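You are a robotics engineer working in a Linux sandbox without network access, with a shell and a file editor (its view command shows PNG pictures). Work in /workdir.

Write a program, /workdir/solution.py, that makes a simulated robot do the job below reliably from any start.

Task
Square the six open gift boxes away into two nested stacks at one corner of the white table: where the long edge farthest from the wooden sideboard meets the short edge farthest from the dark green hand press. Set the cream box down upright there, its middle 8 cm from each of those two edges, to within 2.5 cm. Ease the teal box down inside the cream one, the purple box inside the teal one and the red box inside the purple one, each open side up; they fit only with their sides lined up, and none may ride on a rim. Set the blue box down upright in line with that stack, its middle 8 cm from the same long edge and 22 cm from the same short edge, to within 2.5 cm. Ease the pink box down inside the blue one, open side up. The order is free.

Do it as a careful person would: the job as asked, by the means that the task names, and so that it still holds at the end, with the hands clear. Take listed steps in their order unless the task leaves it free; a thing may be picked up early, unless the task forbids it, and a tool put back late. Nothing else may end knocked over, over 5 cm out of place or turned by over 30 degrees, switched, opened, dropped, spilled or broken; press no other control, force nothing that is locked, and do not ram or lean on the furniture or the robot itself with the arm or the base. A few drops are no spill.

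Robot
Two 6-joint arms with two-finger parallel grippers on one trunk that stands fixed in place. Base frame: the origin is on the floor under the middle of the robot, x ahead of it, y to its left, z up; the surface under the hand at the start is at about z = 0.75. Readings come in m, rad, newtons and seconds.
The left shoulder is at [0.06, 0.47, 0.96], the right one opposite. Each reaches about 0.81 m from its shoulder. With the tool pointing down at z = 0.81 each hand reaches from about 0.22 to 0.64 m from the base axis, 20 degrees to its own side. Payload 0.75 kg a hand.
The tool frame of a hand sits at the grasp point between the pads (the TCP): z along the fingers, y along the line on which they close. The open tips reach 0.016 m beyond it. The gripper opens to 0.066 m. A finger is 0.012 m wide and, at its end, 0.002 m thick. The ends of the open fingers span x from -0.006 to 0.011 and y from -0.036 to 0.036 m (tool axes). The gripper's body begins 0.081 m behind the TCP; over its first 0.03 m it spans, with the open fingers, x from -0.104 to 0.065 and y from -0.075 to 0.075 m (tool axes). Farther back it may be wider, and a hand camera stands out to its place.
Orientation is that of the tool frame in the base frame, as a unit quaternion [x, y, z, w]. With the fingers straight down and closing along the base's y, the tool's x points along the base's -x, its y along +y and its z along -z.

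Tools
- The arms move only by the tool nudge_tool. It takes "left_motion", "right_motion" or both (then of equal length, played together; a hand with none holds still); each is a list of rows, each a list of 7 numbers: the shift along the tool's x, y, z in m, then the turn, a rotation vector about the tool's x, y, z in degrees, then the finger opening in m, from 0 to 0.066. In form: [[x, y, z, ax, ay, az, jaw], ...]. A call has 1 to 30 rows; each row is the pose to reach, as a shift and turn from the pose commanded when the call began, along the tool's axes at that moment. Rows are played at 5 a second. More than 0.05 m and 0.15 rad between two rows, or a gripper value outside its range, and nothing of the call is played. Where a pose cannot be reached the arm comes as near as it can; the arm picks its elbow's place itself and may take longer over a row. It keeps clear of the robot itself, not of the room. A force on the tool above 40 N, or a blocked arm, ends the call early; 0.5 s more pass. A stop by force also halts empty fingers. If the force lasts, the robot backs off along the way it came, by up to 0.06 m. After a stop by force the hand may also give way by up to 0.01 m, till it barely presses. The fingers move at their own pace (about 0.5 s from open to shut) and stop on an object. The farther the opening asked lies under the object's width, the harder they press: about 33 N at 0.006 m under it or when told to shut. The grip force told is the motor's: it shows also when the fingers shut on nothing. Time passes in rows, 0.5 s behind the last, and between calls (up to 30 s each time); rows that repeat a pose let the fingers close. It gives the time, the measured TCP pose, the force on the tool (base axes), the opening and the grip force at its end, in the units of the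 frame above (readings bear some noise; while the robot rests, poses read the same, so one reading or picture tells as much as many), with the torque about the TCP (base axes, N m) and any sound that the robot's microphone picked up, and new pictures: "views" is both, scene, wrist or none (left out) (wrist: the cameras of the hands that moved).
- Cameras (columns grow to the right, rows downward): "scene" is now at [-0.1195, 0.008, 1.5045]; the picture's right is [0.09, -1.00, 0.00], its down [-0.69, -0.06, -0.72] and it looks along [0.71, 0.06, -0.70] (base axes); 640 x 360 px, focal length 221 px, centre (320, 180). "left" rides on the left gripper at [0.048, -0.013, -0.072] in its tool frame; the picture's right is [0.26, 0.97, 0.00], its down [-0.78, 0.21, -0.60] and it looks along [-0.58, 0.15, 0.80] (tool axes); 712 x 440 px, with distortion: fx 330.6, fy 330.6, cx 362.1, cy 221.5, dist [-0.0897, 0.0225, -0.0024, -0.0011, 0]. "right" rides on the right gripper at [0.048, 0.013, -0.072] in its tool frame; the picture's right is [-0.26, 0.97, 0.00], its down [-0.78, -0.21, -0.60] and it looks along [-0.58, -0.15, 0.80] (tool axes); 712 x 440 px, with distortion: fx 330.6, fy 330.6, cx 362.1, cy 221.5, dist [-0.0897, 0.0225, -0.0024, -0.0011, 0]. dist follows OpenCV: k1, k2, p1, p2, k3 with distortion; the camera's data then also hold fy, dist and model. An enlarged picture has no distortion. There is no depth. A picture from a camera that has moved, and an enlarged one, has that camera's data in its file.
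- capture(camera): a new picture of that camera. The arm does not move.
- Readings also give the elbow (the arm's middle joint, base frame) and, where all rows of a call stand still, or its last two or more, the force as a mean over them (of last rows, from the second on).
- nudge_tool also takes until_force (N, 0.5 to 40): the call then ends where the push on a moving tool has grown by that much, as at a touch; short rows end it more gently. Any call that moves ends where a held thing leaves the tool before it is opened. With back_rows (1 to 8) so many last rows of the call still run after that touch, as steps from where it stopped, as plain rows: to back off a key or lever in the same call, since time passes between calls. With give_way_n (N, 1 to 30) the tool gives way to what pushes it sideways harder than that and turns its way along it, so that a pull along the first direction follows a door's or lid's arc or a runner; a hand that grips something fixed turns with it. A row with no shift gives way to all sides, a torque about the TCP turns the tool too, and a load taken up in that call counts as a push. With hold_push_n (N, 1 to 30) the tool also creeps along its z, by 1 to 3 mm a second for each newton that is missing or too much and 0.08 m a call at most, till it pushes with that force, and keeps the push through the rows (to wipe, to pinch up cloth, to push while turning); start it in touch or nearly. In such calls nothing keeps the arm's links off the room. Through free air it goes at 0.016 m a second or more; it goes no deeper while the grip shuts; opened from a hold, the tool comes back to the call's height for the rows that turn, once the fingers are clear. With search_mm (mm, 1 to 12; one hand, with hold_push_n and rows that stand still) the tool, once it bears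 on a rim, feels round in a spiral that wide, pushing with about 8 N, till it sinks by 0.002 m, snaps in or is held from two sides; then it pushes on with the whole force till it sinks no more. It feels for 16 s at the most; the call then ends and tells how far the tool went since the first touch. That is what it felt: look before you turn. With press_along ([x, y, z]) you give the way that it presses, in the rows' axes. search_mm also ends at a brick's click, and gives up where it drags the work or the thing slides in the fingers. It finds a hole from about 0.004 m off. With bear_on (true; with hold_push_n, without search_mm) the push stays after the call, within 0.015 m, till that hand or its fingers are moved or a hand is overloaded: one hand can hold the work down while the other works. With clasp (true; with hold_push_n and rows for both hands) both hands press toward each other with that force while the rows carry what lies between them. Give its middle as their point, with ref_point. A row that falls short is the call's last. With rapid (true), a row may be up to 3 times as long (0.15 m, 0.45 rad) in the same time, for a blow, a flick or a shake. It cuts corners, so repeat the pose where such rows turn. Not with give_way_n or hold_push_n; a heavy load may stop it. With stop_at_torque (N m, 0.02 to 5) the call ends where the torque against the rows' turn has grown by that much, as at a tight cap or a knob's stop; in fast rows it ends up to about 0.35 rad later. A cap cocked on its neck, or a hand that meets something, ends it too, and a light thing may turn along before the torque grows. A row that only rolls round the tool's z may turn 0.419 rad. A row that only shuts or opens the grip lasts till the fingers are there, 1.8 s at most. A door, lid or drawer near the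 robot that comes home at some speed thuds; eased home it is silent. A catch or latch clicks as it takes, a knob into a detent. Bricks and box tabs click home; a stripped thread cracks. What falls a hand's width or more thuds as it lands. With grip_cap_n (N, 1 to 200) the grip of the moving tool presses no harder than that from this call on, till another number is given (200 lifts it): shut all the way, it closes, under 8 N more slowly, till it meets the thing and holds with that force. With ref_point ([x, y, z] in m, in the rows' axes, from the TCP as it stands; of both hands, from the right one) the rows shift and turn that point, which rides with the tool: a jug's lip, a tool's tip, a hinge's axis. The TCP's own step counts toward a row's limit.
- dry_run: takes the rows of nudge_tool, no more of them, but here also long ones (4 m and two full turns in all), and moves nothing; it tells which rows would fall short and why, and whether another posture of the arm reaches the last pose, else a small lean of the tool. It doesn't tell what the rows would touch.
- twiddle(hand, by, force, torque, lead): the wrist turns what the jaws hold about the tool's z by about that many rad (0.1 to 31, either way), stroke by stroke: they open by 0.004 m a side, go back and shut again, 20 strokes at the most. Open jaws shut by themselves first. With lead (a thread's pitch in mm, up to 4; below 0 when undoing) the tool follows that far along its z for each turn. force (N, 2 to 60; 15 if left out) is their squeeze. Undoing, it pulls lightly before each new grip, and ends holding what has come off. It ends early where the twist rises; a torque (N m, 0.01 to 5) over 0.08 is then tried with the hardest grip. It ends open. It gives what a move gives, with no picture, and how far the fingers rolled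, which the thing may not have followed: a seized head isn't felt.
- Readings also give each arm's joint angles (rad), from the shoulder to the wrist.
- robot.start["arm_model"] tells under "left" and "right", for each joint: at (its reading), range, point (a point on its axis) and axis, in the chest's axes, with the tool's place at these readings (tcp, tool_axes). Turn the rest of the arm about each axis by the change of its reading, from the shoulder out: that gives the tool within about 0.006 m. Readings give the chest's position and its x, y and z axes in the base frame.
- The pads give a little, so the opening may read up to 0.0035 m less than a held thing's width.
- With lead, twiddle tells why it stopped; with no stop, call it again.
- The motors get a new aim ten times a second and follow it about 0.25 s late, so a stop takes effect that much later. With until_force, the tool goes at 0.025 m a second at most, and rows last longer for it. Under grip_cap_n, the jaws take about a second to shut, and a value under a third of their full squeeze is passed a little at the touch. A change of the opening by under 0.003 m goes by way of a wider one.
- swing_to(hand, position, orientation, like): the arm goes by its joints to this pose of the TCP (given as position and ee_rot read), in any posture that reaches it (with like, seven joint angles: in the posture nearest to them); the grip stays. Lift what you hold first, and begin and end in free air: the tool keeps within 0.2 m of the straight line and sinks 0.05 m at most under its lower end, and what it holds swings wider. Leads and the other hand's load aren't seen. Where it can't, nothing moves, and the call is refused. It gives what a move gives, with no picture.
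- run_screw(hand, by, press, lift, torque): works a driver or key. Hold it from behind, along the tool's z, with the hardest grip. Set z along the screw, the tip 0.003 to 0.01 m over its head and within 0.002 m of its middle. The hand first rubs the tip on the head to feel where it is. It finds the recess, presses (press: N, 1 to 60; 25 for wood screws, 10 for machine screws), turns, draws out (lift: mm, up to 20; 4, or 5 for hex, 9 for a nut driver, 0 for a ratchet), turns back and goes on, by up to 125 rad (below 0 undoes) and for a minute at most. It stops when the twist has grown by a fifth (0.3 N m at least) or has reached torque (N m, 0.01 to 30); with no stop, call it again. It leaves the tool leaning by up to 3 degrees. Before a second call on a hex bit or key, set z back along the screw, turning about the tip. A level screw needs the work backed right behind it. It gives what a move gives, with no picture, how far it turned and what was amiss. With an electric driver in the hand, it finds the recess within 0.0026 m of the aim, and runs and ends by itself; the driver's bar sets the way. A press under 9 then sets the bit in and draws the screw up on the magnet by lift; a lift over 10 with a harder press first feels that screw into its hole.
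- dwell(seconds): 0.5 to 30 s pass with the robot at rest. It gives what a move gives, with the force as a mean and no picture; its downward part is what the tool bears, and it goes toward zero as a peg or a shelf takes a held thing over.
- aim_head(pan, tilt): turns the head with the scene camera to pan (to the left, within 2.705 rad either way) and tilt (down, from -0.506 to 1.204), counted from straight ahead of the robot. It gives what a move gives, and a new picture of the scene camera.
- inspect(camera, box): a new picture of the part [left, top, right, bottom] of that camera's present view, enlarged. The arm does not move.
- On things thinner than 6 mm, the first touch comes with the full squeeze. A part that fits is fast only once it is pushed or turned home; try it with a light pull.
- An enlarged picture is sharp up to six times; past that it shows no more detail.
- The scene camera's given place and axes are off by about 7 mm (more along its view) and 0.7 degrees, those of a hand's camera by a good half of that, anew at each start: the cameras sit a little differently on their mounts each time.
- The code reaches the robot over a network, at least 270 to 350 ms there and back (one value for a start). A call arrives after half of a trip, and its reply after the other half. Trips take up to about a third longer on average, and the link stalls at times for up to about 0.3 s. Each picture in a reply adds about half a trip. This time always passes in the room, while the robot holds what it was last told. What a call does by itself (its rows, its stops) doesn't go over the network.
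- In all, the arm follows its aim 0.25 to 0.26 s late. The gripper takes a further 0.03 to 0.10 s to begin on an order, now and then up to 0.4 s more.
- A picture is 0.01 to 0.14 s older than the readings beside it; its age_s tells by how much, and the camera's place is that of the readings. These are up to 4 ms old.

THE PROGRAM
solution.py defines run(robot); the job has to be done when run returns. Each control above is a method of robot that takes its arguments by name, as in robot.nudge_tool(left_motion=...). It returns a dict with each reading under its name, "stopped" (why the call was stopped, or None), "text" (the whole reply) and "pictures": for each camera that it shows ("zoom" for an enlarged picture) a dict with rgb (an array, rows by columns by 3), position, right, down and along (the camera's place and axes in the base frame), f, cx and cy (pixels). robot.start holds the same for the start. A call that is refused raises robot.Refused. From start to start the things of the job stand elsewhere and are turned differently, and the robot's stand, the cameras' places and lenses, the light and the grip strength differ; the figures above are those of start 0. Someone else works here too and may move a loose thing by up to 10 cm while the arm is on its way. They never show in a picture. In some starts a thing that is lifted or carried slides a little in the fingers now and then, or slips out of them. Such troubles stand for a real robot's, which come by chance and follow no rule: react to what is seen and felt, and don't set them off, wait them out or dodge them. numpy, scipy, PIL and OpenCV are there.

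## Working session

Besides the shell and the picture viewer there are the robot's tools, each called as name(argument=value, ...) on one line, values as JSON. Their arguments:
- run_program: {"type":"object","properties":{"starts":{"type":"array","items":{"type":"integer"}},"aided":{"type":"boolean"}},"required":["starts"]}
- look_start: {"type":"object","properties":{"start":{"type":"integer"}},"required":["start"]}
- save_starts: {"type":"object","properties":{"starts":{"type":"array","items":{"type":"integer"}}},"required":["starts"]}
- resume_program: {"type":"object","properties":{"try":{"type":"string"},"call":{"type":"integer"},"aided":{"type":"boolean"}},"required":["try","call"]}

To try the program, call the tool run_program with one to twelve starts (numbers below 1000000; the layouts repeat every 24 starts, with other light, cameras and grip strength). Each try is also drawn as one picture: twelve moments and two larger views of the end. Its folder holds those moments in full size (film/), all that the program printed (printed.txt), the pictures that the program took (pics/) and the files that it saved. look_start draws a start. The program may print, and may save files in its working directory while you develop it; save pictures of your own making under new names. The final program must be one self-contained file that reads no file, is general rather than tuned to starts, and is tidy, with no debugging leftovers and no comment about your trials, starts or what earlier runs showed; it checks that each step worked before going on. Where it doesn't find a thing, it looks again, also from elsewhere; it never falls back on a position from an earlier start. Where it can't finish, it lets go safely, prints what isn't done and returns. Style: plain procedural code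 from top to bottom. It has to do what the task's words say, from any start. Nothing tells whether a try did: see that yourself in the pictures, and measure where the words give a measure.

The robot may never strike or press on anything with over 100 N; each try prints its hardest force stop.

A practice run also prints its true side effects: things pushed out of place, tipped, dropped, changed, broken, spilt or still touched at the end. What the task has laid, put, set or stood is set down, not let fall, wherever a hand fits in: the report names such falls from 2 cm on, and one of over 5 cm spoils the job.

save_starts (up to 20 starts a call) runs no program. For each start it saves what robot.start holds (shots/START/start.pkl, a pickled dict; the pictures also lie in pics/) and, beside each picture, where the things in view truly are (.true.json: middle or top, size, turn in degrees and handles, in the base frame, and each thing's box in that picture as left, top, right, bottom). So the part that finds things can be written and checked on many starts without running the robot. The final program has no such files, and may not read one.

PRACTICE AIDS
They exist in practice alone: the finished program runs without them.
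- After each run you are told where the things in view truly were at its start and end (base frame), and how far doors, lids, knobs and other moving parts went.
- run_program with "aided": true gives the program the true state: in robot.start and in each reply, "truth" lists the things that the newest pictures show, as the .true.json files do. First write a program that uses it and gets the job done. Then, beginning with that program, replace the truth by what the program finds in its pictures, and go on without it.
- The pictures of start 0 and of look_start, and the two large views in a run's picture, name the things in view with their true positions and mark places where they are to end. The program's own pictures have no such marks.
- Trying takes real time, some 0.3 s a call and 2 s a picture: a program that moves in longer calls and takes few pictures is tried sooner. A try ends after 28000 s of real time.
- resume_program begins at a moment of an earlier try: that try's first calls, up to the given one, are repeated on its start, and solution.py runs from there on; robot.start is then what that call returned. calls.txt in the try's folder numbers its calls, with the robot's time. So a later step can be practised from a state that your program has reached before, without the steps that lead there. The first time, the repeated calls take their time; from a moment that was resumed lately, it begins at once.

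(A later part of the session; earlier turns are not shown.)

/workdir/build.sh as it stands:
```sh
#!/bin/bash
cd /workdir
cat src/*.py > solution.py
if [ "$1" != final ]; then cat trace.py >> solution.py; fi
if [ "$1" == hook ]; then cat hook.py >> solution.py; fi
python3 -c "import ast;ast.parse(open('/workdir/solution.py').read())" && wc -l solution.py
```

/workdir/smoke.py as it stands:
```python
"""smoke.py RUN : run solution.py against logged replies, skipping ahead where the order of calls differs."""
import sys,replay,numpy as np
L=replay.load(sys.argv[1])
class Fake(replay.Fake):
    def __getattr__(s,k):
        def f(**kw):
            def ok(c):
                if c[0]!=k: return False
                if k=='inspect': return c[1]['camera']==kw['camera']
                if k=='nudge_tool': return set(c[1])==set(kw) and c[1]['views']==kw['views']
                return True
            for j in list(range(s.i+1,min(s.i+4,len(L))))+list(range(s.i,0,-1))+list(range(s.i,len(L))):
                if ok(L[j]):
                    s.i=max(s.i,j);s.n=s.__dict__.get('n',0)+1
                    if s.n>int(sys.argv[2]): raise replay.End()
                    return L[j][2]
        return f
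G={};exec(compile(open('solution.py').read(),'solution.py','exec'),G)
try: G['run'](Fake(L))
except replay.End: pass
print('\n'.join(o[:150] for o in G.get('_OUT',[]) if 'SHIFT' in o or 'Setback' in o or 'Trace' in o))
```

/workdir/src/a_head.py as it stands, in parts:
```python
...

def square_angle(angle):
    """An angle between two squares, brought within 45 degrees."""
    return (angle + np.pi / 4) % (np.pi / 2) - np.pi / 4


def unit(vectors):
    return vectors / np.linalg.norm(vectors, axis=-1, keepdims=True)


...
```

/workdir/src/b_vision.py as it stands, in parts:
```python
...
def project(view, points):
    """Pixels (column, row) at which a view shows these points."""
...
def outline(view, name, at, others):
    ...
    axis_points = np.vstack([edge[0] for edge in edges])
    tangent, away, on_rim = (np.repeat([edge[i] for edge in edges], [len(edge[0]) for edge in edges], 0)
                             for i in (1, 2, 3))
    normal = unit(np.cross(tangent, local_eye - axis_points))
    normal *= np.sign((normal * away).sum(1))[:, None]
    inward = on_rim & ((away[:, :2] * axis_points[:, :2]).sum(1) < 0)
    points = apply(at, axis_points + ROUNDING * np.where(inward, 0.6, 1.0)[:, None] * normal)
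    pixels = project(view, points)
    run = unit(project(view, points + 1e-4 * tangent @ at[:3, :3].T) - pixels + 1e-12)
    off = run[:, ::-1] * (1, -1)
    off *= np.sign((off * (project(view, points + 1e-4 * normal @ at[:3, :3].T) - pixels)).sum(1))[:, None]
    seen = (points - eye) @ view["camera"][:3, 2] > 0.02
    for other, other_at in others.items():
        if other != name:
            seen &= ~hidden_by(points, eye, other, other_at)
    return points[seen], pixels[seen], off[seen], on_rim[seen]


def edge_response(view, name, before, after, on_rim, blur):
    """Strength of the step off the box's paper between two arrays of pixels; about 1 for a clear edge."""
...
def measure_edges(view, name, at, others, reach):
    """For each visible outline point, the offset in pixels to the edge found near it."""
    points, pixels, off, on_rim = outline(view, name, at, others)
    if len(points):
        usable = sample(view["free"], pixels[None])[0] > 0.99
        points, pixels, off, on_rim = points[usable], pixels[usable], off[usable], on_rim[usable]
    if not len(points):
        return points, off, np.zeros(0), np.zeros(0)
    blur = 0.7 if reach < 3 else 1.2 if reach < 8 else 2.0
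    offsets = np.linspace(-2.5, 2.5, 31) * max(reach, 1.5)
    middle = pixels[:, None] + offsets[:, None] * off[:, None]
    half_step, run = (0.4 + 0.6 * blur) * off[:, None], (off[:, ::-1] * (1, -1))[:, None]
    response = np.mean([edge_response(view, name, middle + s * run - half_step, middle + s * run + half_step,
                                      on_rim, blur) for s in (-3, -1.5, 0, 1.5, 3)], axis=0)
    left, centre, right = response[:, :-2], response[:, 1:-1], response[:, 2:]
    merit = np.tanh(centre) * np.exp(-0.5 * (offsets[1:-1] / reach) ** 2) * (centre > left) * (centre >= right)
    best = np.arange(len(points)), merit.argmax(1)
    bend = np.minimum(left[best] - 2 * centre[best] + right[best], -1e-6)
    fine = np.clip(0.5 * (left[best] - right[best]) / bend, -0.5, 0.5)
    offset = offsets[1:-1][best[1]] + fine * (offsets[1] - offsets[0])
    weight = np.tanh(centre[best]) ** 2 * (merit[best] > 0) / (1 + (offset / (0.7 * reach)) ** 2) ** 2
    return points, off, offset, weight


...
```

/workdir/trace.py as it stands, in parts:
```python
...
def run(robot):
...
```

```bash
cd /workdir; python3 - <<'E'
def sub(path, a, b):
    s=open(path).read(); assert a in s, (path,a); open(path,'w').write(s.replace(a,b))
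fn='''def square_angle(angle):
    """An angle between two squares, brought within 45 degrees."""
    return (angle + np.pi / 4) % (np.pi / 2) - np.pi / 4


'''
sub('src/a_head.py',fn,'')
sub('trace.py','_OUT=[]\n','_OUT=[]\n'+fn)
sub('src/b_vision.py','''    run = unit(project(view, points + 1e-4 * tangent @ at[:3, :3].T) - pixels + 1e-12)
    off = run[:, ::-1] * (1, -1)''','''    course = unit(project(view, points + 1e-4 * tangent @ at[:3, :3].T) - pixels + 1e-12)
    off = course[:, ::-1] * (1, -1)''')
sub('src/b_vision.py','''    half_step, run = (0.4 + 0.6 * blur) * off[:, None], (off[:, ::-1] * (1, -1))[:, None]
    response = np.mean([edge_response(view, name, middle + s * run - half_step, middle + s * run + half_step,''','''    half_step, course = (0.4 + 0.6 * blur) * off[:, None], (off[:, ::-1] * (1, -1))[:, None]
    response = np.mean([edge_response(view, name, middle + s * course - half_step, middle + s * course + half_step,''')
E
./build.sh; OMP_NUM_THREADS=1 timeout 500 python3 smoke.py 017_start22 120 2>&1 | tail -8; ./build.sh final; awk 'length>120' solution.py | wc -l; grep -n "square_angle\|development" solution.py; md5sum solution.py
```

```text
1451 solution.py
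[] setbacks 0 calls 121 pics 88 cpu 41
#8 SHIFT cream -> [366.6 248.2] left cost 0.0 lean 0 q [ 1.   0.6  1.7 -0.   0.9 -0.8] [ 0.7  0.3  2.1 -0.   0.7 -0.9] mount [-4.4  1.1  0.9] {-1: 1, 
#33 SHIFT teal -> cream left cost 0.0 lean 0 q [ 0.5  0.6  1.6 -0.   1.  -1.1] [ 0.7  0.3  2.1 -0.   0.7 -0.8] mount [-4.4  1.1  0.9] {-1: 1, 1: 1}
#67 SHIFT purple -> teal left cost 1.3 lean 16 q [ 0.7  0.8  1.2 -0.2  0.9 -2.2] [ 0.6  0.2  2.3 -0.4  0.5 -2.2] mount [-4.4  1.1  0.9] {-1: 1, 1: 1}
#111 SHIFT red -> purple left cost 3.3 lean 16 q [ 1.1  0.9  1.1 -0.2  1.  -2.3] [ 0.7  0.3  2.2 -0.4  0.5 -2.1] mount [-4.3  1.   0.8] {-1: 2, 1: 1}
1358 solution.py
0
c7a523b03a7f7c1d27a07ac6bb63dbb0  solution.py
```

run_program(starts=[96,97,98,99,100,101,102,103,104,105], aided=false)

```text
start 96: the program ran to its end; ended at 491 s after 236 calls; force stops 0; side effects: none; picture: runs/020_start96/film.png
truly, at the start (base frame, m): large gift box middle [0.428, 0.02, 0.771], turned 0.0 degrees; table front strip top [0.46, -0.75, 0.75], turned -90.0 degrees; wide gift box middle [0.55, 0.15, 0.773], turned -90.0 degrees; spare box top [0.428, 0.02, 0.754], turned 0.0 degrees; tall gift box middle [0.577, 0.027, 0.778], turned -68.0 degrees; stock box top [0.55, 0.15, 0.754], turned -90.0 degrees; small gift box middle [0.405, -0.147, 0.768], turned 137.0 degrees; stock box top [0.577, 0.027, 0.754], turned -68.0 degrees; medium gift box middle [0.686, 0.177, 0.773], turned 98.0 degrees; small gift box middle [0.538, -0.112, 0.768], turned -9.0 degrees; resin pendant middle [0.663, -0.126, 0.752], turned -110.0 degrees; resin pendant middle [0.663, -0.195, 0.752], turned -60.0 degrees; resin pendant middle [0.673, -0.161, 0.752], turned -85.0 degrees; metal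 bangle middle [0.675, -0.29, 0.753], turned -90.0 degrees
truly, at the end (base frame, m): large gift box middle [0.413, 0.153, 0.771], turned 0.0 degrees; table front strip top [0.46, -0.75, 0.75], turned -90.0 degrees; wide gift box middle [0.414, 0.151, 0.777], turned -90.0 degrees; spare box top [0.413, 0.153, 0.754], turned 0.0 degrees; tall gift box middle [0.416, 0.151, 0.786], turned -90.0 degrees; stock box top [0.414, 0.151, 0.758], turned -90.0 degrees; small gift box middle [0.417, 0.15, 0.78], turned 91.0 degrees; stock box top [0.416, 0.151, 0.762], turned -90.0 degrees; medium gift box middle [0.416, 0.01, 0.773], turned 90.0 degrees; small gift box middle [0.415, 0.01, 0.772], turned 0.0 degrees; stock box top [0.416, 0.01, 0.754], turned 90.0 degrees; stray pony bead middle [0.635, -0.35, 0.752], turned -90.0 degrees
truly, parts that move: uv lamp start key slides from 0 (shut) to 2 (open) mm: -0 at the start, -0 to -0 on the way, -0 at the end; uv lamp tray slides from 0 (shut) to 95 (open) mm: 0 at the start, 0 to 0 on the way, 0 at the end

start 97: the program ran to its end; ended at 675 s after 297 calls; force stops 0; side effects: none; picture: runs/020_start97/film.png
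truly, at the start (base frame, m): large gift box middle [0.36, -0.03, 0.771], turned -90.0 degrees; table front strip top [0.41, -0.75, 0.75], turned -90.0 degrees; wide gift box middle [0.495, 0.172, 0.773], turned 152.0 degrees; spare box top [0.36, -0.03, 0.754], turned -90.0 degrees; tall gift box middle [0.533, -0.001, 0.778], turned -167.0 degrees; stock box top [0.495, 0.172, 0.754], turned 152.0 degrees; small gift box middle [0.324, -0.242, 0.768], turned 39.0 degrees; medium gift box middle [0.634, 0.174, 0.773], turned 174.0 degrees; small gift box middle [0.52, -0.137, 0.768], turned 120.0 degrees; stock box top [0.634, 0.174, 0.754], turned 174.0 degrees; resin pendant middle [0.613, -0.196, 0.752], turned -60.0 degrees; resin pendant middle [0.613, -0.126, 0.752], turned -110.0 degrees; resin pendant middle [0.623, -0.161, 0.752], turned -85.0 degrees
truly, at the end (base frame, m): large gift box middle [0.36, 0.155, 0.771], turned -90.0 degrees; table front strip top [0.41, -0.75, 0.75], turned -90.0 degrees; wide gift box middle [0.362, 0.153, 0.777], turned 180.0 degrees; spare box top [0.36, 0.155, 0.754], turned -90.0 degrees; tall gift box middle [0.36, 0.151, 0.786], turned 180.0 degrees; stock box top [0.362, 0.153, 0.758], turned 180.0 degrees; small gift box middle [0.36, 0.151, 0.78], turned -1.0 degrees; stock box top [0.36, 0.151, 0.762], turned 180.0 degrees; medium gift box middle [0.361, 0.01, 0.773], turned 180.0 degrees; small gift box middle [0.359, 0.009, 0.772], turned 180.0 degrees; stock box top [0.361, 0.01, 0.754], turned 180.0 degrees; stray pony bead middle [0.585, -0.35, 0.752], turned -90.0 degrees; metal bangle middle [0.625, -0.29, 0.753], turned -90.0 degrees; resin pendant middle [0.613, -0.196, 0.752], turned -60.0 degrees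; resin pendant middle [0.623, -0.161, 0.752], turned -85.0 degrees; ring dish middle [0.635, -0.425, 0.762], turned -90.0 degrees
truly, parts that move: uv lamp start key slides from 0 (shut) to 2 (open) mm: -0 at the start, -0 to -0 on the way, -0 at the end; uv lamp tray slides from 0 (shut) to 95 (open) mm: 0 at the start, 0 to 0 on the way, 0 at the end
Setback: the cream box is not between the fingers
Setback: the left arm was stopped: stopped in row 1 (left hand): the held thing left the tool; the commanded pose is now the measured one
Setback: the left arm was stopped: stopped in row 11 (left hand): the held thing left the tool; the commanded pose is now the measured one
Setback: the teal box is not between the fingers
Setback: the left arm was stopped: stopped in row 1 (left hand): the held thing left the tool; the commanded pose is now the measured one
Setback: the teal box is not where it was

start 98: the program ran to its end; ended at 577 s after 271 calls; force stops 0; side effects: none; picture: runs/020_start98/film.png
truly, at the start (base frame, m): large gift box middle [0.381, 0.084, 0.771], turned 98.0 degrees; table front strip top [0.46, -0.65, 0.75], turned -90.0 degrees; wide gift box middle [0.54, 0.254, 0.773], turned 0.0 degrees; spare box top [0.381, 0.084, 0.754], turned 98.0 degrees; tall gift box middle [0.555, 0.09, 0.778], turned -102.0 degrees; stock box top [0.54, 0.254, 0.754], turned 0.0 degrees; small gift box middle [0.382, -0.131, 0.768], turned 123.0 degrees; stock box top [0.555, 0.09, 0.754], turned -102.0 degrees; medium gift box middle [0.663, 0.261, 0.773], turned 80.0 degrees; small gift box middle [0.568, -0.113, 0.768], turned -66.0 degrees; stock box top [0.663, 0.261, 0.754], turned 80.0 degrees; resin pendant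 middle [0.663, -0.026, 0.752], turned -110.0 degrees; resin pendant middle [0.663, -0.096, 0.752], turned -60.0 degrees; resin pendant middle [0.673, -0.061, 0.752], turned -85.0 degrees
truly, at the end (base frame, m): large gift box middle [0.415, 0.251, 0.771], turned 90.0 degrees; table front strip top [0.46, -0.65, 0.75], turned -90.0 degrees; wide gift box middle [0.416, 0.252, 0.777], turned 0.0 degrees; tall gift box middle [0.416, 0.252, 0.786], turned -90.0 degrees; stock box top [0.416, 0.252, 0.758], turned 0.0 degrees; small gift box middle [0.416, 0.252, 0.78], turned -180.0 degrees; stock box top [0.416, 0.252, 0.762], turned -90.0 degrees; medium gift box middle [0.412, 0.11, 0.773], turned 90.0 degrees; small gift box middle [0.414, 0.11, 0.772], turned -90.0 degrees; stock box top [0.412, 0.11, 0.754], turned 90.0 degrees; stray pony bead middle [0.635, -0.25, 0.752], turned -90.0 degrees
truly, parts that move: uv lamp start key slides from 0 (shut) to 2 (open) mm: -0 at the start, -0 to -0 on the way, -0 at the end; uv lamp tray slides from 0 (shut) to 95 (open) mm: 0 at the start, 0 to 0 on the way, 0 at the end
Setback: the red box is not where it was

start 99: the program ran to its end; ended at 653 s after 304 calls; force stops 0; side effects: none; picture: runs/020_start99/film.png
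truly, at the start (base frame, m): large gift box middle [0.371, -0.006, 0.771], turned -120.0 degrees; wide gift box middle [0.5, 0.15, 0.773], turned -90.0 degrees; spare box top [0.371, -0.006, 0.754], turned -120.0 degrees; tall gift box middle [0.51, 0.01, 0.778], turned -90.0 degrees; stock box top [0.5, 0.15, 0.754], turned -90.0 degrees; small gift box middle [0.388, -0.17, 0.768], turned 76.0 degrees; medium gift box middle [0.627, 0.072, 0.773], turned -159.0 degrees; small gift box middle [0.511, -0.128, 0.768], turned -161.0 degrees; stock box top [0.627, 0.072, 0.754], turned -159.0 degrees; resin pendant middle [0.613, -0.126, 0.752], turned -110.0 degrees; resin pendant middle [0.613, -0.195, 0.752], turned -60.0 degrees; resin pendant middle [0.623, -0.161, 0.752], turned -85.0 degrees; metal bangle middle [0.625, -0.29, 0.753], turned -90.0 degrees; uv lamp start key middle [0.73, -0.03, 0.829], slid to -0.0 (shut 0.0, open 0.002)
truly, at the end (base frame, m): large gift box middle [0.36, 0.149, 0.771], turned -90.0 degrees; table front strip top [0.41, -0.75, 0.75], turned -90.0 degrees; wide gift box middle [0.362, 0.148, 0.777], turned -90.0 degrees; tall gift box middle [0.364, 0.149, 0.786], turned -90.0 degrees; stock box top [0.362, 0.148, 0.758], turned -90.0 degrees; small gift box middle [0.363, 0.148, 0.78], turned 90.0 degrees; stock box top [0.364, 0.149, 0.762], turned -90.0 degrees; medium gift box middle [0.36, 0.007, 0.773], turned -90.0 degrees; small gift box middle [0.36, 0.006, 0.772], turned -91.0 degrees; stock box top [0.36, 0.007, 0.754], turned -90.0 degrees; stray pony bead middle [0.585, -0.35, 0.752], turned -90.0 degrees; metal bangle middle [0.625, -0.29, 0.753], turned -90.0 degrees; resin pendant middle [0.613, -0.195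, 0.752], turned -60.0 degrees; resin pendant middle [0.623, -0.161, 0.752], turned -85.0 degrees; resin pendant middle [0.613, -0.126, 0.752], turned -110.0 degrees; ring dish middle [0.635, -0.425, 0.762], turned -90.0 degrees
truly, parts that move: uv lamp start key slides from 0 (shut) to 2 (open) mm: -0 at the start, -0 to -0 on the way, -0 at the end; uv lamp tray slides from 0 (shut) to 95 (open) mm: 0 at the start, 0 to 0 on the way, 0 at the end; cleaner lid turns from 0 (shut) to 102 (open) degrees: -0 at the start, -0 to -0 on the way, -0 at the end
Setback: the purple box is not between the fingers
Setback: the purple box is not between the fingers
Setback: the purple box is not between the fingers

start 100: the program ran to its end; ended at 502 s after 232 calls; force stops 0; side effects: none; picture: runs/020_start100/film.png
truly, at the start (base frame, m): large gift box middle [0.341, 0.043, 0.771], turned 86.0 degrees; table front strip top [0.41, -0.7, 0.75], turned -90.0 degrees; wide gift box middle [0.491, 0.237, 0.773], turned 167.0 degrees; spare box top [0.341, 0.043, 0.754], turned 86.0 degrees; tall gift box middle [0.494, 0.093, 0.778], turned 142.0 degrees; stock box top [0.491, 0.237, 0.754], turned 167.0 degrees; small gift box middle [0.382, -0.187, 0.768], turned -177.0 degrees; stock box top [0.494, 0.093, 0.754], turned 142.0 degrees; medium gift box middle [0.695, 0.215, 0.773], turned 98.0 degrees; small gift box middle [0.513, -0.109, 0.768], turned -83.0 degrees
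truly, at the end (base frame, m): large gift box middle [0.358, 0.195, 0.771], turned 90.0 degrees; table front strip top [0.41, -0.7, 0.75], turned -90.0 degrees; wide gift box middle [0.36, 0.194, 0.777], turned -180.0 degrees; spare box top [0.358, 0.195, 0.754], turned 90.0 degrees; tall gift box middle [0.359, 0.193, 0.786], turned -180.0 degrees; stock box top [0.36, 0.194, 0.758], turned -180.0 degrees; small gift box middle [0.358, 0.192, 0.78], turned -180.0 degrees; stock box top [0.359, 0.193, 0.762], turned -180.0 degrees; medium gift box middle [0.359, 0.053, 0.773], turned 90.0 degrees; small gift box middle [0.36, 0.052, 0.772], turned -90.0 degrees; stock box top [0.359, 0.053, 0.754], turned 90.0 degrees; stray pony bead middle [0.585, -0.3, 0.752], turned -90.0 degrees; metal bangle middle [0.625, -0.24, 0.753], turned -90.0 degrees; ring dish middle [0.635, -0.375, 0.762], turned -90.0 degrees; resin pendant middle [0.613, -0.145, 0.752], turned -60.0 degrees; white triangle scoop middle [0.6, -0.527, 0.77], turned 116.0 degrees
truly, parts that move: uv lamp start key slides from 0 (shut) to 2 (open) mm: -0 at the start, -0 to -0 on the way, -0 at the end; uv lamp tray slides from 0 (shut) to 95 (open) mm: 0 at the start, 0 to 0 on the way, 0 at the end; cleaner start key slides from 0 (shut) to 2 (open) mm: -0 at the start, -0 to -0 on the way, -0 at the end
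Setback: the cream box is not where it was

start 101: the program ran to its end; ended at 488 s after 226 calls; force stops 0; side effects: none; picture: runs/020_start101/film.png
truly, at the start (base frame, m): large gift box middle [0.325, 0.012, 0.771], turned -90.0 degrees; table front strip top [0.41, -0.7, 0.75], turned -90.0 degrees; wide gift box middle [0.521, 0.197, 0.773], turned -143.0 degrees; spare box top [0.325, 0.012, 0.754], turned -90.0 degrees; tall gift box middle [0.516, 0.055, 0.778], turned 174.0 degrees; stock box top [0.521, 0.197, 0.754], turned -143.0 degrees; small gift box middle [0.338, -0.141, 0.768], turned -91.0 degrees; stock box top [0.516, 0.055, 0.754], turned 174.0 degrees; medium gift box middle [0.71, 0.222, 0.773], turned 158.0 degrees; small gift box middle [0.466, -0.104, 0.768], turned 115.0 degrees; stock box top [0.71, 0.222, 0.754], turned 158.0 degrees
truly, at the end (base frame, m): large gift box middle [0.358, 0.206, 0.771], turned -89.0 degrees; table front strip top [0.41, -0.7, 0.75], turned -90.0 degrees; wide gift box middle [0.36, 0.204, 0.777], turned -179.0 degrees; spare box top [0.358, 0.206, 0.754], turned -89.0 degrees; tall gift box middle [0.36, 0.202, 0.786], turned -179.0 degrees; stock box top [0.36, 0.204, 0.758], turned -179.0 degrees; small gift box middle [0.36, 0.202, 0.78], turned -89.0 degrees; stock box top [0.36, 0.202, 0.762], turned -179.0 degrees; medium gift box middle [0.36, 0.062, 0.773], turned -180.0 degrees; small gift box middle [0.358, 0.062, 0.772], turned 90.0 degrees; stock box top [0.36, 0.062, 0.754], turned -180.0 degrees; stray pony bead middle [0.585, -0.3, 0.752], turned -90.0 degrees; metal bangle middle [0.625, -0.24, 0.753], turned -90.0 degrees; finger ring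 middle [0.633, -0.36, 0.76], turned -90.0 degrees; ring dish middle [0.635, -0.375, 0.762], turned -90.0 degrees; finger ring middle [0.634, -0.391, 0.76], turned -50.0 degrees
truly, parts that move: uv lamp start key slides from 0 (shut) to 2 (open) mm: -0 at the start, -0 to -0 on the way, -0 at the end; uv lamp tray slides from 0 (shut) to 95 (open) mm: 0 at the start, 0 to 0 on the way, 0 at the end
Setback: the blue box is not where it was

start 102: the program ran to its end; ended at 467 s after 224 calls; force stops 0; side effects: none; picture: runs/020_start102/film.png
truly, at the start (base frame, m): large gift box middle [0.341, 0.11, 0.771], turned -90.0 degrees; table front strip top [0.41, -0.7, 0.75], turned -90.0 degrees; wide gift box middle [0.498, 0.238, 0.773], turned -179.0 degrees; spare box top [0.341, 0.11, 0.754], turned -90.0 degrees; tall gift box middle [0.502, 0.088, 0.778], turned 88.0 degrees; stock box top [0.498, 0.238, 0.754], turned -179.0 degrees; small gift box middle [0.402, -0.112, 0.768], turned -173.0 degrees; stock box top [0.502, 0.088, 0.754], turned 88.0 degrees; medium gift box middle [0.629, 0.143, 0.773], turned -102.0 degrees; small gift box middle [0.523, -0.06, 0.768], turned -40.0 degrees; stock box top [0.629, 0.143, 0.754], turned -102.0 degrees
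truly, at the end (base frame, m): large gift box middle [0.356, 0.199, 0.771], turned -88.0 degrees; table front strip top [0.41, -0.7, 0.75], turned -90.0 degrees; wide gift box middle [0.358, 0.197, 0.777], turned -178.0 degrees; spare box top [0.356, 0.199, 0.754], turned -88.0 degrees; tall gift box middle [0.36, 0.196, 0.786], turned 91.0 degrees; stock box top [0.358, 0.197, 0.758], turned -178.0 degrees; small gift box middle [0.36, 0.197, 0.78], turned -178.0 degrees; stock box top [0.36, 0.196, 0.762], turned 91.0 degrees; medium gift box middle [0.36, 0.054, 0.773], turned -90.0 degrees; small gift box middle [0.36, 0.054, 0.772], turned 0.0 degrees; stock box top [0.36, 0.054, 0.754], turned -90.0 degrees; stray pony bead middle [0.585, -0.3, 0.752], turned -90.0 degrees; metal bangle middle [0.625, -0.24, 0.753], turned -90.0 degrees; finger ring middle [0.633, -0.36, 0.76], turned -90.0 degrees; ring dish middle [0.635, -0.375, 0.762], turned -90.0 degrees; resin pendant middle [0.613, -0.145, 0.752], turned -60.0 degrees
truly, parts that move: uv lamp start key slides from 0 (shut) to 2 (open) mm: -0 at the start, -0 to -0 on the way, -0 at the end; uv lamp tray slides from 0 (shut) to 95 (open) mm: 0 at the start, 0 to 0 on the way, 0 at the end

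start 103: the program ran to its end; ended at 543 s after 257 calls; force stops 0; side effects: none; picture: runs/020_start103/film.png
truly, at the start (base frame, m): large gift box middle [0.42, 0.155, 0.771], turned 103.0 degrees; table front strip top [0.46, -0.65, 0.75], turned -90.0 degrees; wide gift box middle [0.542, 0.289, 0.773], turned 0.0 degrees; spare box top [0.42, 0.155, 0.754], turned 103.0 degrees; tall gift box middle [0.579, 0.124, 0.778], turned 10.0 degrees; stock box top [0.542, 0.289, 0.754], turned 0.0 degrees; small gift box middle [0.413, -0.097, 0.768], turned 65.0 degrees; medium gift box middle [0.68, 0.283, 0.773], turned 70.0 degrees; small gift box middle [0.562, -0.027, 0.768], turned 101.0 degrees; stock box top [0.68, 0.283, 0.754], turned 70.0 degrees
truly, at the end (base frame, m): large gift box middle [0.412, 0.246, 0.771], turned 89.0 degrees; table front strip top [0.46, -0.65, 0.75], turned -90.0 degrees; wide gift box middle [0.412, 0.244, 0.777], turned -1.0 degrees; spare box top [0.412, 0.246, 0.754], turned 89.0 degrees; tall gift box middle [0.411, 0.243, 0.786], turned -1.0 degrees; stock box top [0.412, 0.244, 0.758], turned -1.0 degrees; small gift box middle [0.411, 0.243, 0.78], turned 89.0 degrees; stock box top [0.411, 0.243, 0.762], turned -1.0 degrees; medium gift box middle [0.41, 0.106, 0.773], turned 90.0 degrees; small gift box middle [0.41, 0.105, 0.772], turned 90.0 degrees; stock box top [0.41, 0.106, 0.754], turned 90.0 degrees; stray pony bead middle [0.635, -0.25, 0.752], turned -90.0 degrees
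truly, parts that move: uv lamp start key slides from 0 (shut) to 2 (open) mm: -0 at the start, -0 to -0 on the way, -0 at the end; uv lamp tray slides from 0 (shut) to 95 (open) mm: 0 at the start, 0 to 0 on the way, 0 at the end
Setback: the teal box is not where it was

start 104: the program ran to its end; ended at 495 s after 244 calls; force stops 0; side effects: none; picture: runs/020_start104/film.png
truly, at the start (base frame, m): large gift box middle [0.295, 0.019, 0.771], turned 55.0 degrees; table front strip top [0.36, -0.75, 0.75], turned -90.0 degrees; wide gift box middle [0.484, 0.166, 0.773], turned -138.0 degrees; spare box top [0.295, 0.019, 0.754], turned 55.0 degrees; tall gift box middle [0.471, 0.013, 0.778], turned 8.0 degrees; stock box top [0.484, 0.166, 0.754], turned -138.0 degrees; small gift box middle [0.274, -0.164, 0.768], turned -50.0 degrees; stock box top [0.471, 0.013, 0.754], turned 8.0 degrees; medium gift box middle [0.684, 0.158, 0.773], turned -157.0 degrees; small gift box middle [0.461, -0.111, 0.768], turned 173.0 degrees; stock box top [0.684, 0.158, 0.754], turned -157.0 degrees; resin pendant middle [0.563, -0.126, 0.752], turned -110.0 degrees; resin pendant middle [0.563, -0.196, 0.752], turned -60.0 degrees; resin pendant middle [0.573, -0.161, 0.752], turned -85.0 degrees; metal bangle middle [0.575, -0.29, 0.753], turned -90.0 degrees; uv lamp start key middle [0.68, -0.03, 0.829], slid to -0.0 (shut 0.0, open 0.002)
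truly, at the end (base frame, m): large gift box middle [0.308, 0.152, 0.771], turned 91.0 degrees; table front strip top [0.36, -0.75, 0.75], turned -90.0 degrees; wide gift box middle [0.31, 0.15, 0.777], turned -180.0 degrees; spare box top [0.308, 0.152, 0.754], turned 91.0 degrees; tall gift box middle [0.312, 0.149, 0.786], turned 0.0 degrees; stock box top [0.31, 0.15, 0.758], turned -180.0 degrees; small gift box middle [0.312, 0.149, 0.78], turned -89.0 degrees; stock box top [0.312, 0.149, 0.762], turned 0.0 degrees; medium gift box middle [0.31, 0.008, 0.773], turned 180.0 degrees; small gift box middle [0.311, 0.01, 0.772], turned 180.0 degrees; stock box top [0.31, 0.008, 0.754], turned 180.0 degrees; stray pony bead middle [0.535, -0.35, 0.752], turned -90.0 degrees; metal bangle middle [0.575, -0.29, 0.753], turned -90.0 degrees; resin pendant middle [0.563, -0.196, 0.752], turned -60.0 degrees; ring dish middle [0.585, -0.425, 0.762], turned -90.0 degrees; resin pendant middle [0.573, -0.161, 0.752], turned -85.0 degrees
truly, parts that move: uv lamp start key slides from 0 (shut) to 2 (open) mm: -0 at the start, -0 to -0 on the way, -0 at the end; uv lamp tray slides from 0 (shut) to 95 (open) mm: 0 at the start, 0 to 0 on the way, 0 at the end

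start 105: the program ran to its end; ended at 470 s after 229 calls; force stops 0; side effects: none; picture: runs/020_start105/film.png
truly, at the start (base frame, m): large gift box middle [0.347, 0.127, 0.771], turned -9.0 degrees; wide gift box middle [0.498, 0.255, 0.773], turned -180.0 degrees; spare box top [0.347, 0.127, 0.754], turned -9.0 degrees; tall gift box middle [0.531, 0.087, 0.778], turned 168.0 degrees; stock box top [0.498, 0.255, 0.754], turned -180.0 degrees; small gift box middle [0.331, -0.083, 0.768], turned -155.0 degrees; stock box top [0.531, 0.087, 0.754], turned 168.0 degrees; medium gift box middle [0.656, 0.272, 0.773], turned 48.0 degrees; small gift box middle [0.469, -0.059, 0.768], turned -109.0 degrees; stock box top [0.656, 0.272, 0.754], turned 48.0 degrees; resin pendant middle [0.613, -0.026, 0.752], turned -110.0 degrees; resin pendant middle [0.613, -0.095, 0.752], turned -60.0 degrees; resin pendant middle [0.623, -0.061, 0.752], turned -85.0 degrees; uv lamp start key middle [0.73, 0.07, 0.829], slid to -0.0 (shut 0.0, open 0.002)
truly, at the end (base frame, m): large gift box middle [0.36, 0.255, 0.771], turned 0.0 degrees; table front strip top [0.41, -0.65, 0.75], turned -90.0 degrees; wide gift box middle [0.362, 0.253, 0.777], turned -180.0 degrees; tall gift box middle [0.364, 0.251, 0.786], turned -180.0 degrees; stock box top [0.362, 0.253, 0.758], turned -180.0 degrees; small gift box middle [0.364, 0.249, 0.78], turned -179.0 degrees; stock box top [0.364, 0.251, 0.762], turned -180.0 degrees; medium gift box middle [0.361, 0.108, 0.773], turned 89.0 degrees; small gift box middle [0.361, 0.108, 0.772], turned -91.0 degrees; stock box top [0.361, 0.108, 0.754], turned 89.0 degrees; stray pony bead middle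 [0.585, -0.25, 0.752], turned -90.0 degrees; finger ring middle [0.633, -0.31, 0.76], turned -90.0 degrees; white triangle scoop middle [0.6, -0.477, 0.77], turned 116.0 degrees; finger ring middle [0.634, -0.341, 0.76], turned -50.0 degrees; ring dish middle [0.635, -0.325, 0.762], turned -90.0 degrees; metal bangle middle [0.625, -0.19, 0.753], turned -90.0 degrees
truly, parts that move: uv lamp start key slides from 0 (shut) to 2 (open) mm: -0 at the start, -0 to -0 on the way, -0 at the end; uv lamp tray slides from 0 (shut) to 95 (open) mm: 0 at the start, 0 to 0 on the way, 0 at the end
Setback: the teal box is not where it was
```

View /workdir/runs/020_start97/film.png

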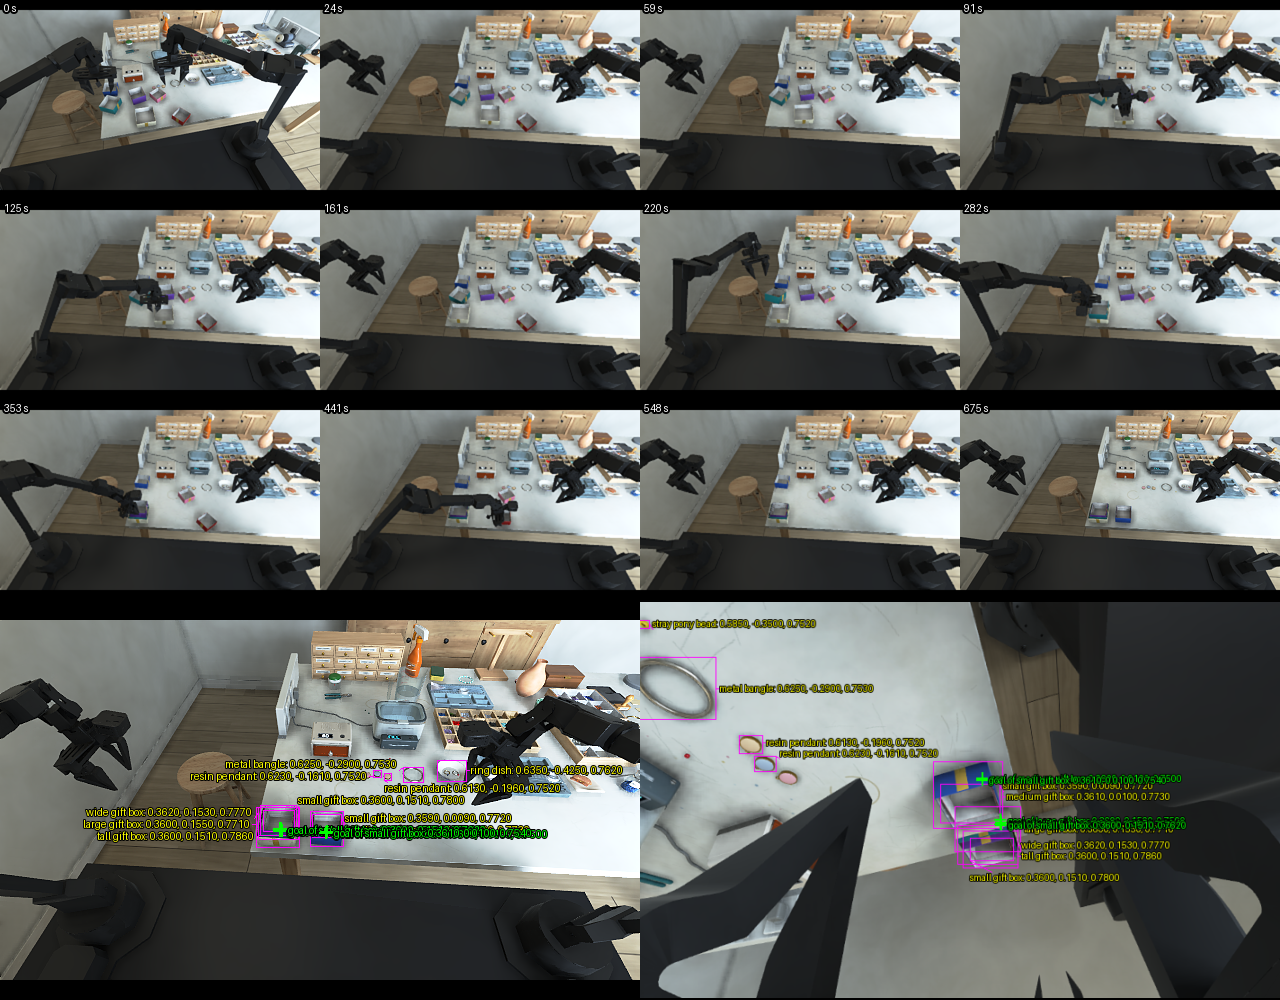

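```bash
cd /workdir; ls runs/020_start97 runs/020_start97/film; cut -c1-170 runs/020_start97/calls.txt | head -110
```

```text
runs/020_start97:
calls.txt
film
film.png
pics
printed.txt
solution.py

runs/020_start97/film:
00_0s.png
01_24s.png
02_59s.png
03_91s.png
04_125s.png
05_161s.png
06_220s.png
07_282s.png
08_353s.png
09_441s.png
10_548s.png
11_675s.png
1 1.6 s aim_head
2 8.9 s nudge_tool
3 10.2 s nudge_tool
4 11.3 s swing_to
5 17.2 s nudge_tool
6 18.3 s swing_to
7 18.6 s inspect
8 23.9 s inspect
9 26.3 s inspect
10 35.4 s nudge_tool
11 39.1 s nudge_tool
12 41.8 s nudge_tool
13 44.2 s nudge_tool
14 46.5 s nudge_tool
15 49.7 s nudge_tool
16 50.9 s nudge_tool
17 53.2 s nudge_tool
18 58.6 s nudge_tool
19 59.8 s swing_to
20 61.6 s nudge_tool
21 62.8 s swing_to
22 63.1 s inspect
23 65.0 s inspect
24 67.4 s inspect
25 75.9 s nudge_tool
26 79.8 s nudge_tool
27 82.4 s nudge_tool
28 84.9 s nudge_tool
29 87.2 s nudge_tool
30 90.6 s nudge_tool
31 93.1 s nudge_tool
32 98.5 s nudge_tool
33 99.7 s swing_to
34 101.5 s nudge_tool
35 102.6 s swing_to
36 103.0 s inspect
37 104.7 s inspect
38 107.0 s inspect
39 116.8 s nudge_tool
40 118.2 s nudge_tool
41 122.4 s nudge_tool
42 125.2 s nudge_tool
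43 127.9 s nudge_tool
44 130.2 s nudge_tool
45 133.7 s nudge_tool
46 137.1 s nudge_tool
47 137.9 s inspect
48 138.5 s inspect
49 142.1 s nudge_tool
50 142.4 s inspect
51 143.0 s inspect
52 145.5 s nudge_tool
53 145.9 s inspect
54 146.5 s inspect
55 148.7 s nudge_tool
56 151.2 s nudge_tool
57 153.9 s nudge_tool
58 160.8 s nudge_tool
59 161.9 s swing_to
60 162.2 s inspect
61 163.1 s inspect
62 165.2 s inspect
63 170.8 s nudge_tool
64 175.2 s nudge_tool
65 177.8 s nudge_tool
66 180.4 s nudge_tool
67 182.7 s nudge_tool
68 186.1 s nudge_tool
69 187.3 s nudge_tool
70 189.6 s nudge_tool
71 193.9 s nudge_tool
72 195.0 s swing_to
73 196.9 s nudge_tool
74 198.0 s swing_to
75 198.3 s inspect
76 200.2 s inspect
77 202.4 s inspect
78 205.2 s inspect
79 220.5 s nudge_tool
80 223.4 s nudge_tool
81 226.9 s nudge_tool
82 229.5 s nudge_tool
83 236.4 s nudge_tool
84 239.3 s nudge_tool
85 240.4 s swing_to
86 240.8 s inspect
87 242.6 s inspect
88 244.9 s inspect
89 251.6 s nudge_tool
90 255.7 s nudge_tool
91 258.4 s nudge_tool
92 260.9 s nudge_tool
93 263.2 s nudge_tool
94 266.6 s nudge_tool
95 268.6 s nudge_tool
96 271.7 s nudge_tool
97 272.7 s inspect
98 273.3 s inspect
99 275.9 s nudge_tool
100 276.3 s inspect
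101 276.9 s inspect
102 279.0 s nudge_tool
103 279.4 s inspect
104 280.0 s inspect
105 282.2 s nudge_tool
106 282.6 s inspect
107 283.2 s inspect
108 285.6 s nudge_tool
109 285.9 s inspect
110 286.5 s inspect
```

```bash
cd /workdir; ls runs/020_start97/pics | grep png | head -90 | tr '\n' ' '; echo; ls runs/020_start99/pics | grep png | sed -n 40,130p | tr '\n' ' '; cat mont.py; sed -n 60,175p runs/020_start99/calls.txt | tr '\n' ';'
```

```text
000_left.png 000_right.png 000_scene.png 001_scene.png 009_zoom.png 010_zoom.png 012_zoom.png 013_left.png 015_left.png 016_left.png 018_left.png 019_left.png 020_left.png 029_zoom.png 030_zoom.png 032_zoom.png 033_left.png 035_left.png 036_left.png 038_left.png 039_left.png 040_left.png 048_zoom.png 049_zoom.png 051_zoom.png 054_left.png 055_left.png 056_left.png 058_left.png 059_left.png 060_left.png 062_left.png 063_zoom.png 064_zoom.png 067_zoom.png 068_zoom.png 070_zoom.png 071_zoom.png 079_zoom.png 080_zoom.png 081_zoom.png 082_left.png 084_left.png 085_left.png 086_left.png 088_left.png 089_left.png 097_zoom.png 098_zoom.png 099_zoom.png 100_zoom.png 104_left.png 105_left.png 111_zoom.png 112_zoom.png 113_zoom.png 114_left.png 116_left.png 117_left.png 118_left.png 119_left.png 120_left.png 122_left.png 123_left.png 124_zoom.png 125_zoom.png 127_zoom.png 128_zoom.png 130_zoom.png 131_zoom.png 134_zoom.png 135_zoom.png 137_zoom.png 138_zoom.png 146_zoom.png 147_zoom.png 148_zoom.png 149_zoom.png 150_left.png 151_left.png 153_left.png 154_left.png 155_left.png 156_left.png 157_left.png 158_left.png 160_zoom.png 161_zoom.png 163_zoom.png 164_zoom.png 
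069_zoom.png 070_zoom.png 072_zoom.png 073_zoom.png 075_zoom.png 077_zoom.png 079_zoom.png 080_zoom.png 089_zoom.png 090_zoom.png 091_zoom.png 092_zoom.png 093_left.png 095_left.png 096_left.png 097_left.png 099_left.png 100_left.png 101_left.png 106_zoom.png 107_zoom.png 108_zoom.png 110_zoom.png 111_left.png 112_left.png 114_left.png 115_left.png 116_left.png 117_left.png 118_left.png 120_left.png 125_zoom.png 126_zoom.png 127_zoom.png 128_zoom.png 131_left.png 132_left.png 133_left.png 134_left.png 136_left.png 144_zoom.png 145_zoom.png 146_zoom.png 147_zoom.png 148_right.png 150_right.png 151_right.png 152_right.png 153_right.png 154_right.png 156_right.png 157_zoom.png 158_zoom.png 160_zoom.png 161_zoom.png 163_zoom.png 164_zoom.png 166_zoom.png 167_zoom.png 170_zoom.png 171_zoom.png 173_zoom.png 174_zoom.png 176_zoom.png 177_zoom.png 179_zoom.png 180_zoom.png 182_zoom.png 183_zoom.png 193_zoom.png 194_zoom.png 196_zoom.png 197_zoom.png 198_right.png 199_right.png 200_right.png 202_right.png 203_right.png 204_right.png 205_right.png 206_zoom.png 207_zoom.png 209_zoom.png 210_zoom.png 212_zoom.png 213_zoom.png 220_zoom.png 221_zoom.png 222_zoom.png 223_zoom.png 224_left.png import sys
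from PIL import Image
def mont(files,out,cols,scale=1.0):
    ims=[Image.open(f).convert('RGB') for f in files]
    w=max(i.width for i in ims);h=max(i.height for i in ims)
    w=int(w*scale);h=int(h*scale)
    rows=(len(ims)+cols-1)//cols
    M=Image.new('RGB',(w*cols,h*rows))
    for k,i in enumerate(ims):
        M.paste(i.resize((int(i.width*scale),int(i.height*scale)),Image.LANCZOS),((k%cols)*w,(k//cols)*h))
    M.save(out)
if __name__=='__main__':
    mont(sys.argv[4:],sys.argv[1],int(sys.argv[2]),float(sys.argv[3]))
60 125.6 s inspect;61 127.9 s nudge_tool;62 128.2 s inspect;63 128.8 s inspect;64 131.4 s nudge_tool;65 133.0 s nudge_tool;66 135.5 s nudge_tool;67 137.9 s nudge_tool;68 143.0 s nudge_tool;69 144.1 s swing_to;70 144.4 s inspect;71 145.3 s inspect;72 147.9 s inspect;73 149.1 s inspect;74 156.0 s nudge_tool;75 160.0 s nudge_tool;76 162.7 s nudge_tool;77 165.2 s nudge_tool;78 167.6 s nudge_tool;79 169.8 s nudge_tool;80 172.0 s nudge_tool;81 175.0 s nudge_tool;82 180.0 s nudge_tool;83 181.1 s swing_to;84 181.4 s inspect;85 183.2 s inspect;86 185.6 s inspect;87 186.7 s inspect;88 193.4 s nudge_tool;89 197.2 s nudge_tool;90 199.7 s nudge_tool;91 201.9 s nudge_tool;92 204.6 s nudge_tool;93 206.9 s nudge_tool;94 209.2 s nudge_tool;95 211.4 s nudge_tool;96 214.4 s nudge_tool;97 219.7 s nudge_tool;98 220.7 s swing_to;99 221.1 s inspect;100 222.8 s inspect;101 225.2 s inspect;102 226.4 s inspect;103 235.5 s nudge_tool;104 238.7 s nudge_tool;105 243.2 s nudge_tool;106 245.8 s nudge_tool;107 248.6 s nudge_tool;108 250.9 s nudge_tool;109 254.0 s nudge_tool;110 260.8 s nudge_tool;111 264.7 s nudge_tool;112 265.8 s swing_to;113 268.6 s nudge_tool;114 269.6 s swing_to;115 270.0 s inspect;116 271.6 s inspect;117 273.9 s inspect;118 276.6 s inspect;119 282.1 s nudge_tool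;120 286.3 s nudge_tool;121 288.7 s nudge_tool;122 291.4 s nudge_tool;123 293.6 s nudge_tool;124 297.0 s nudge_tool;125 300.7 s nudge_tool;126 301.3 s inspect;127 301.9 s inspect;128 304.8 s nudge_tool;129 305.1 s inspect;130 305.6 s inspect;131 307.9 s nudge_tool;132 308.2 s inspect;133 308.8 s inspect;134 311.1 s nudge_tool;135 311.4 s inspect;136 311.9 s inspect;137 314.1 s nudge_tool;138 314.5 s inspect;139 315.0 s inspect;140 317.2 s nudge_tool;141 317.6 s inspect;142 318.1 s inspect;143 320.3 s nudge_tool;144 320.6 s inspect;145 321.2 s inspect;146 323.4 s nudge_tool;147 323.8 s inspect;148 324.4 s inspect;149 327.3 s nudge_tool;150 327.7 s inspect;151 328.2 s inspect;152 330.9 s nudge_tool;153 332.6 s nudge_tool;154 335.0 s nudge_tool;155 337.9 s nudge_tool;156 338.9 s swing_to;157 341.2 s nudge_tool;158 346.2 s nudge_tool;159 347.3 s swing_to;160 347.6 s inspect;161 348.5 s inspect;162 350.7 s inspect;163 353.5 s inspect;164 360.8 s nudge_tool;165 364.5 s nudge_tool;166 367.1 s nudge_tool;167 369.8 s nudge_tool;168 372.1 s nudge_tool;169 374.4 s nudge_tool;170 376.9 s nudge_tool;171 377.5 s inspect;172 378.0 s inspect;173 380.6 s nudge_tool;174 380.9 s inspect;175 381.4 s inspect;
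```

```bash
cd /workdir/runs/020_start99/pics; python3 /workdir/mont.py /workdir/v/s99.png 4 0.55 096_left.png 097_left.png 099_left.png 100_left.png 101_left.png 116_left.png 117_left.png 118_left.png 120_left.png 132_left.png 133_left.png 134_left.png 136_left.png 144_zoom.png 153_right.png 154_right.png; cd ../../020_start97/pics;  python3 /workdir/mont.py /workdir/v/s97.png 4 0.55 016_left.png 018_left.png 019_left.png 020_left.png 036_left.png 038_left.png 039_left.png 040_left.png 085_left.png 086_left.png 088_left.png 089_left.png 097_zoom.png 104_left.png 105_left.png 111_zoom.png
```

```text
(no output)
```

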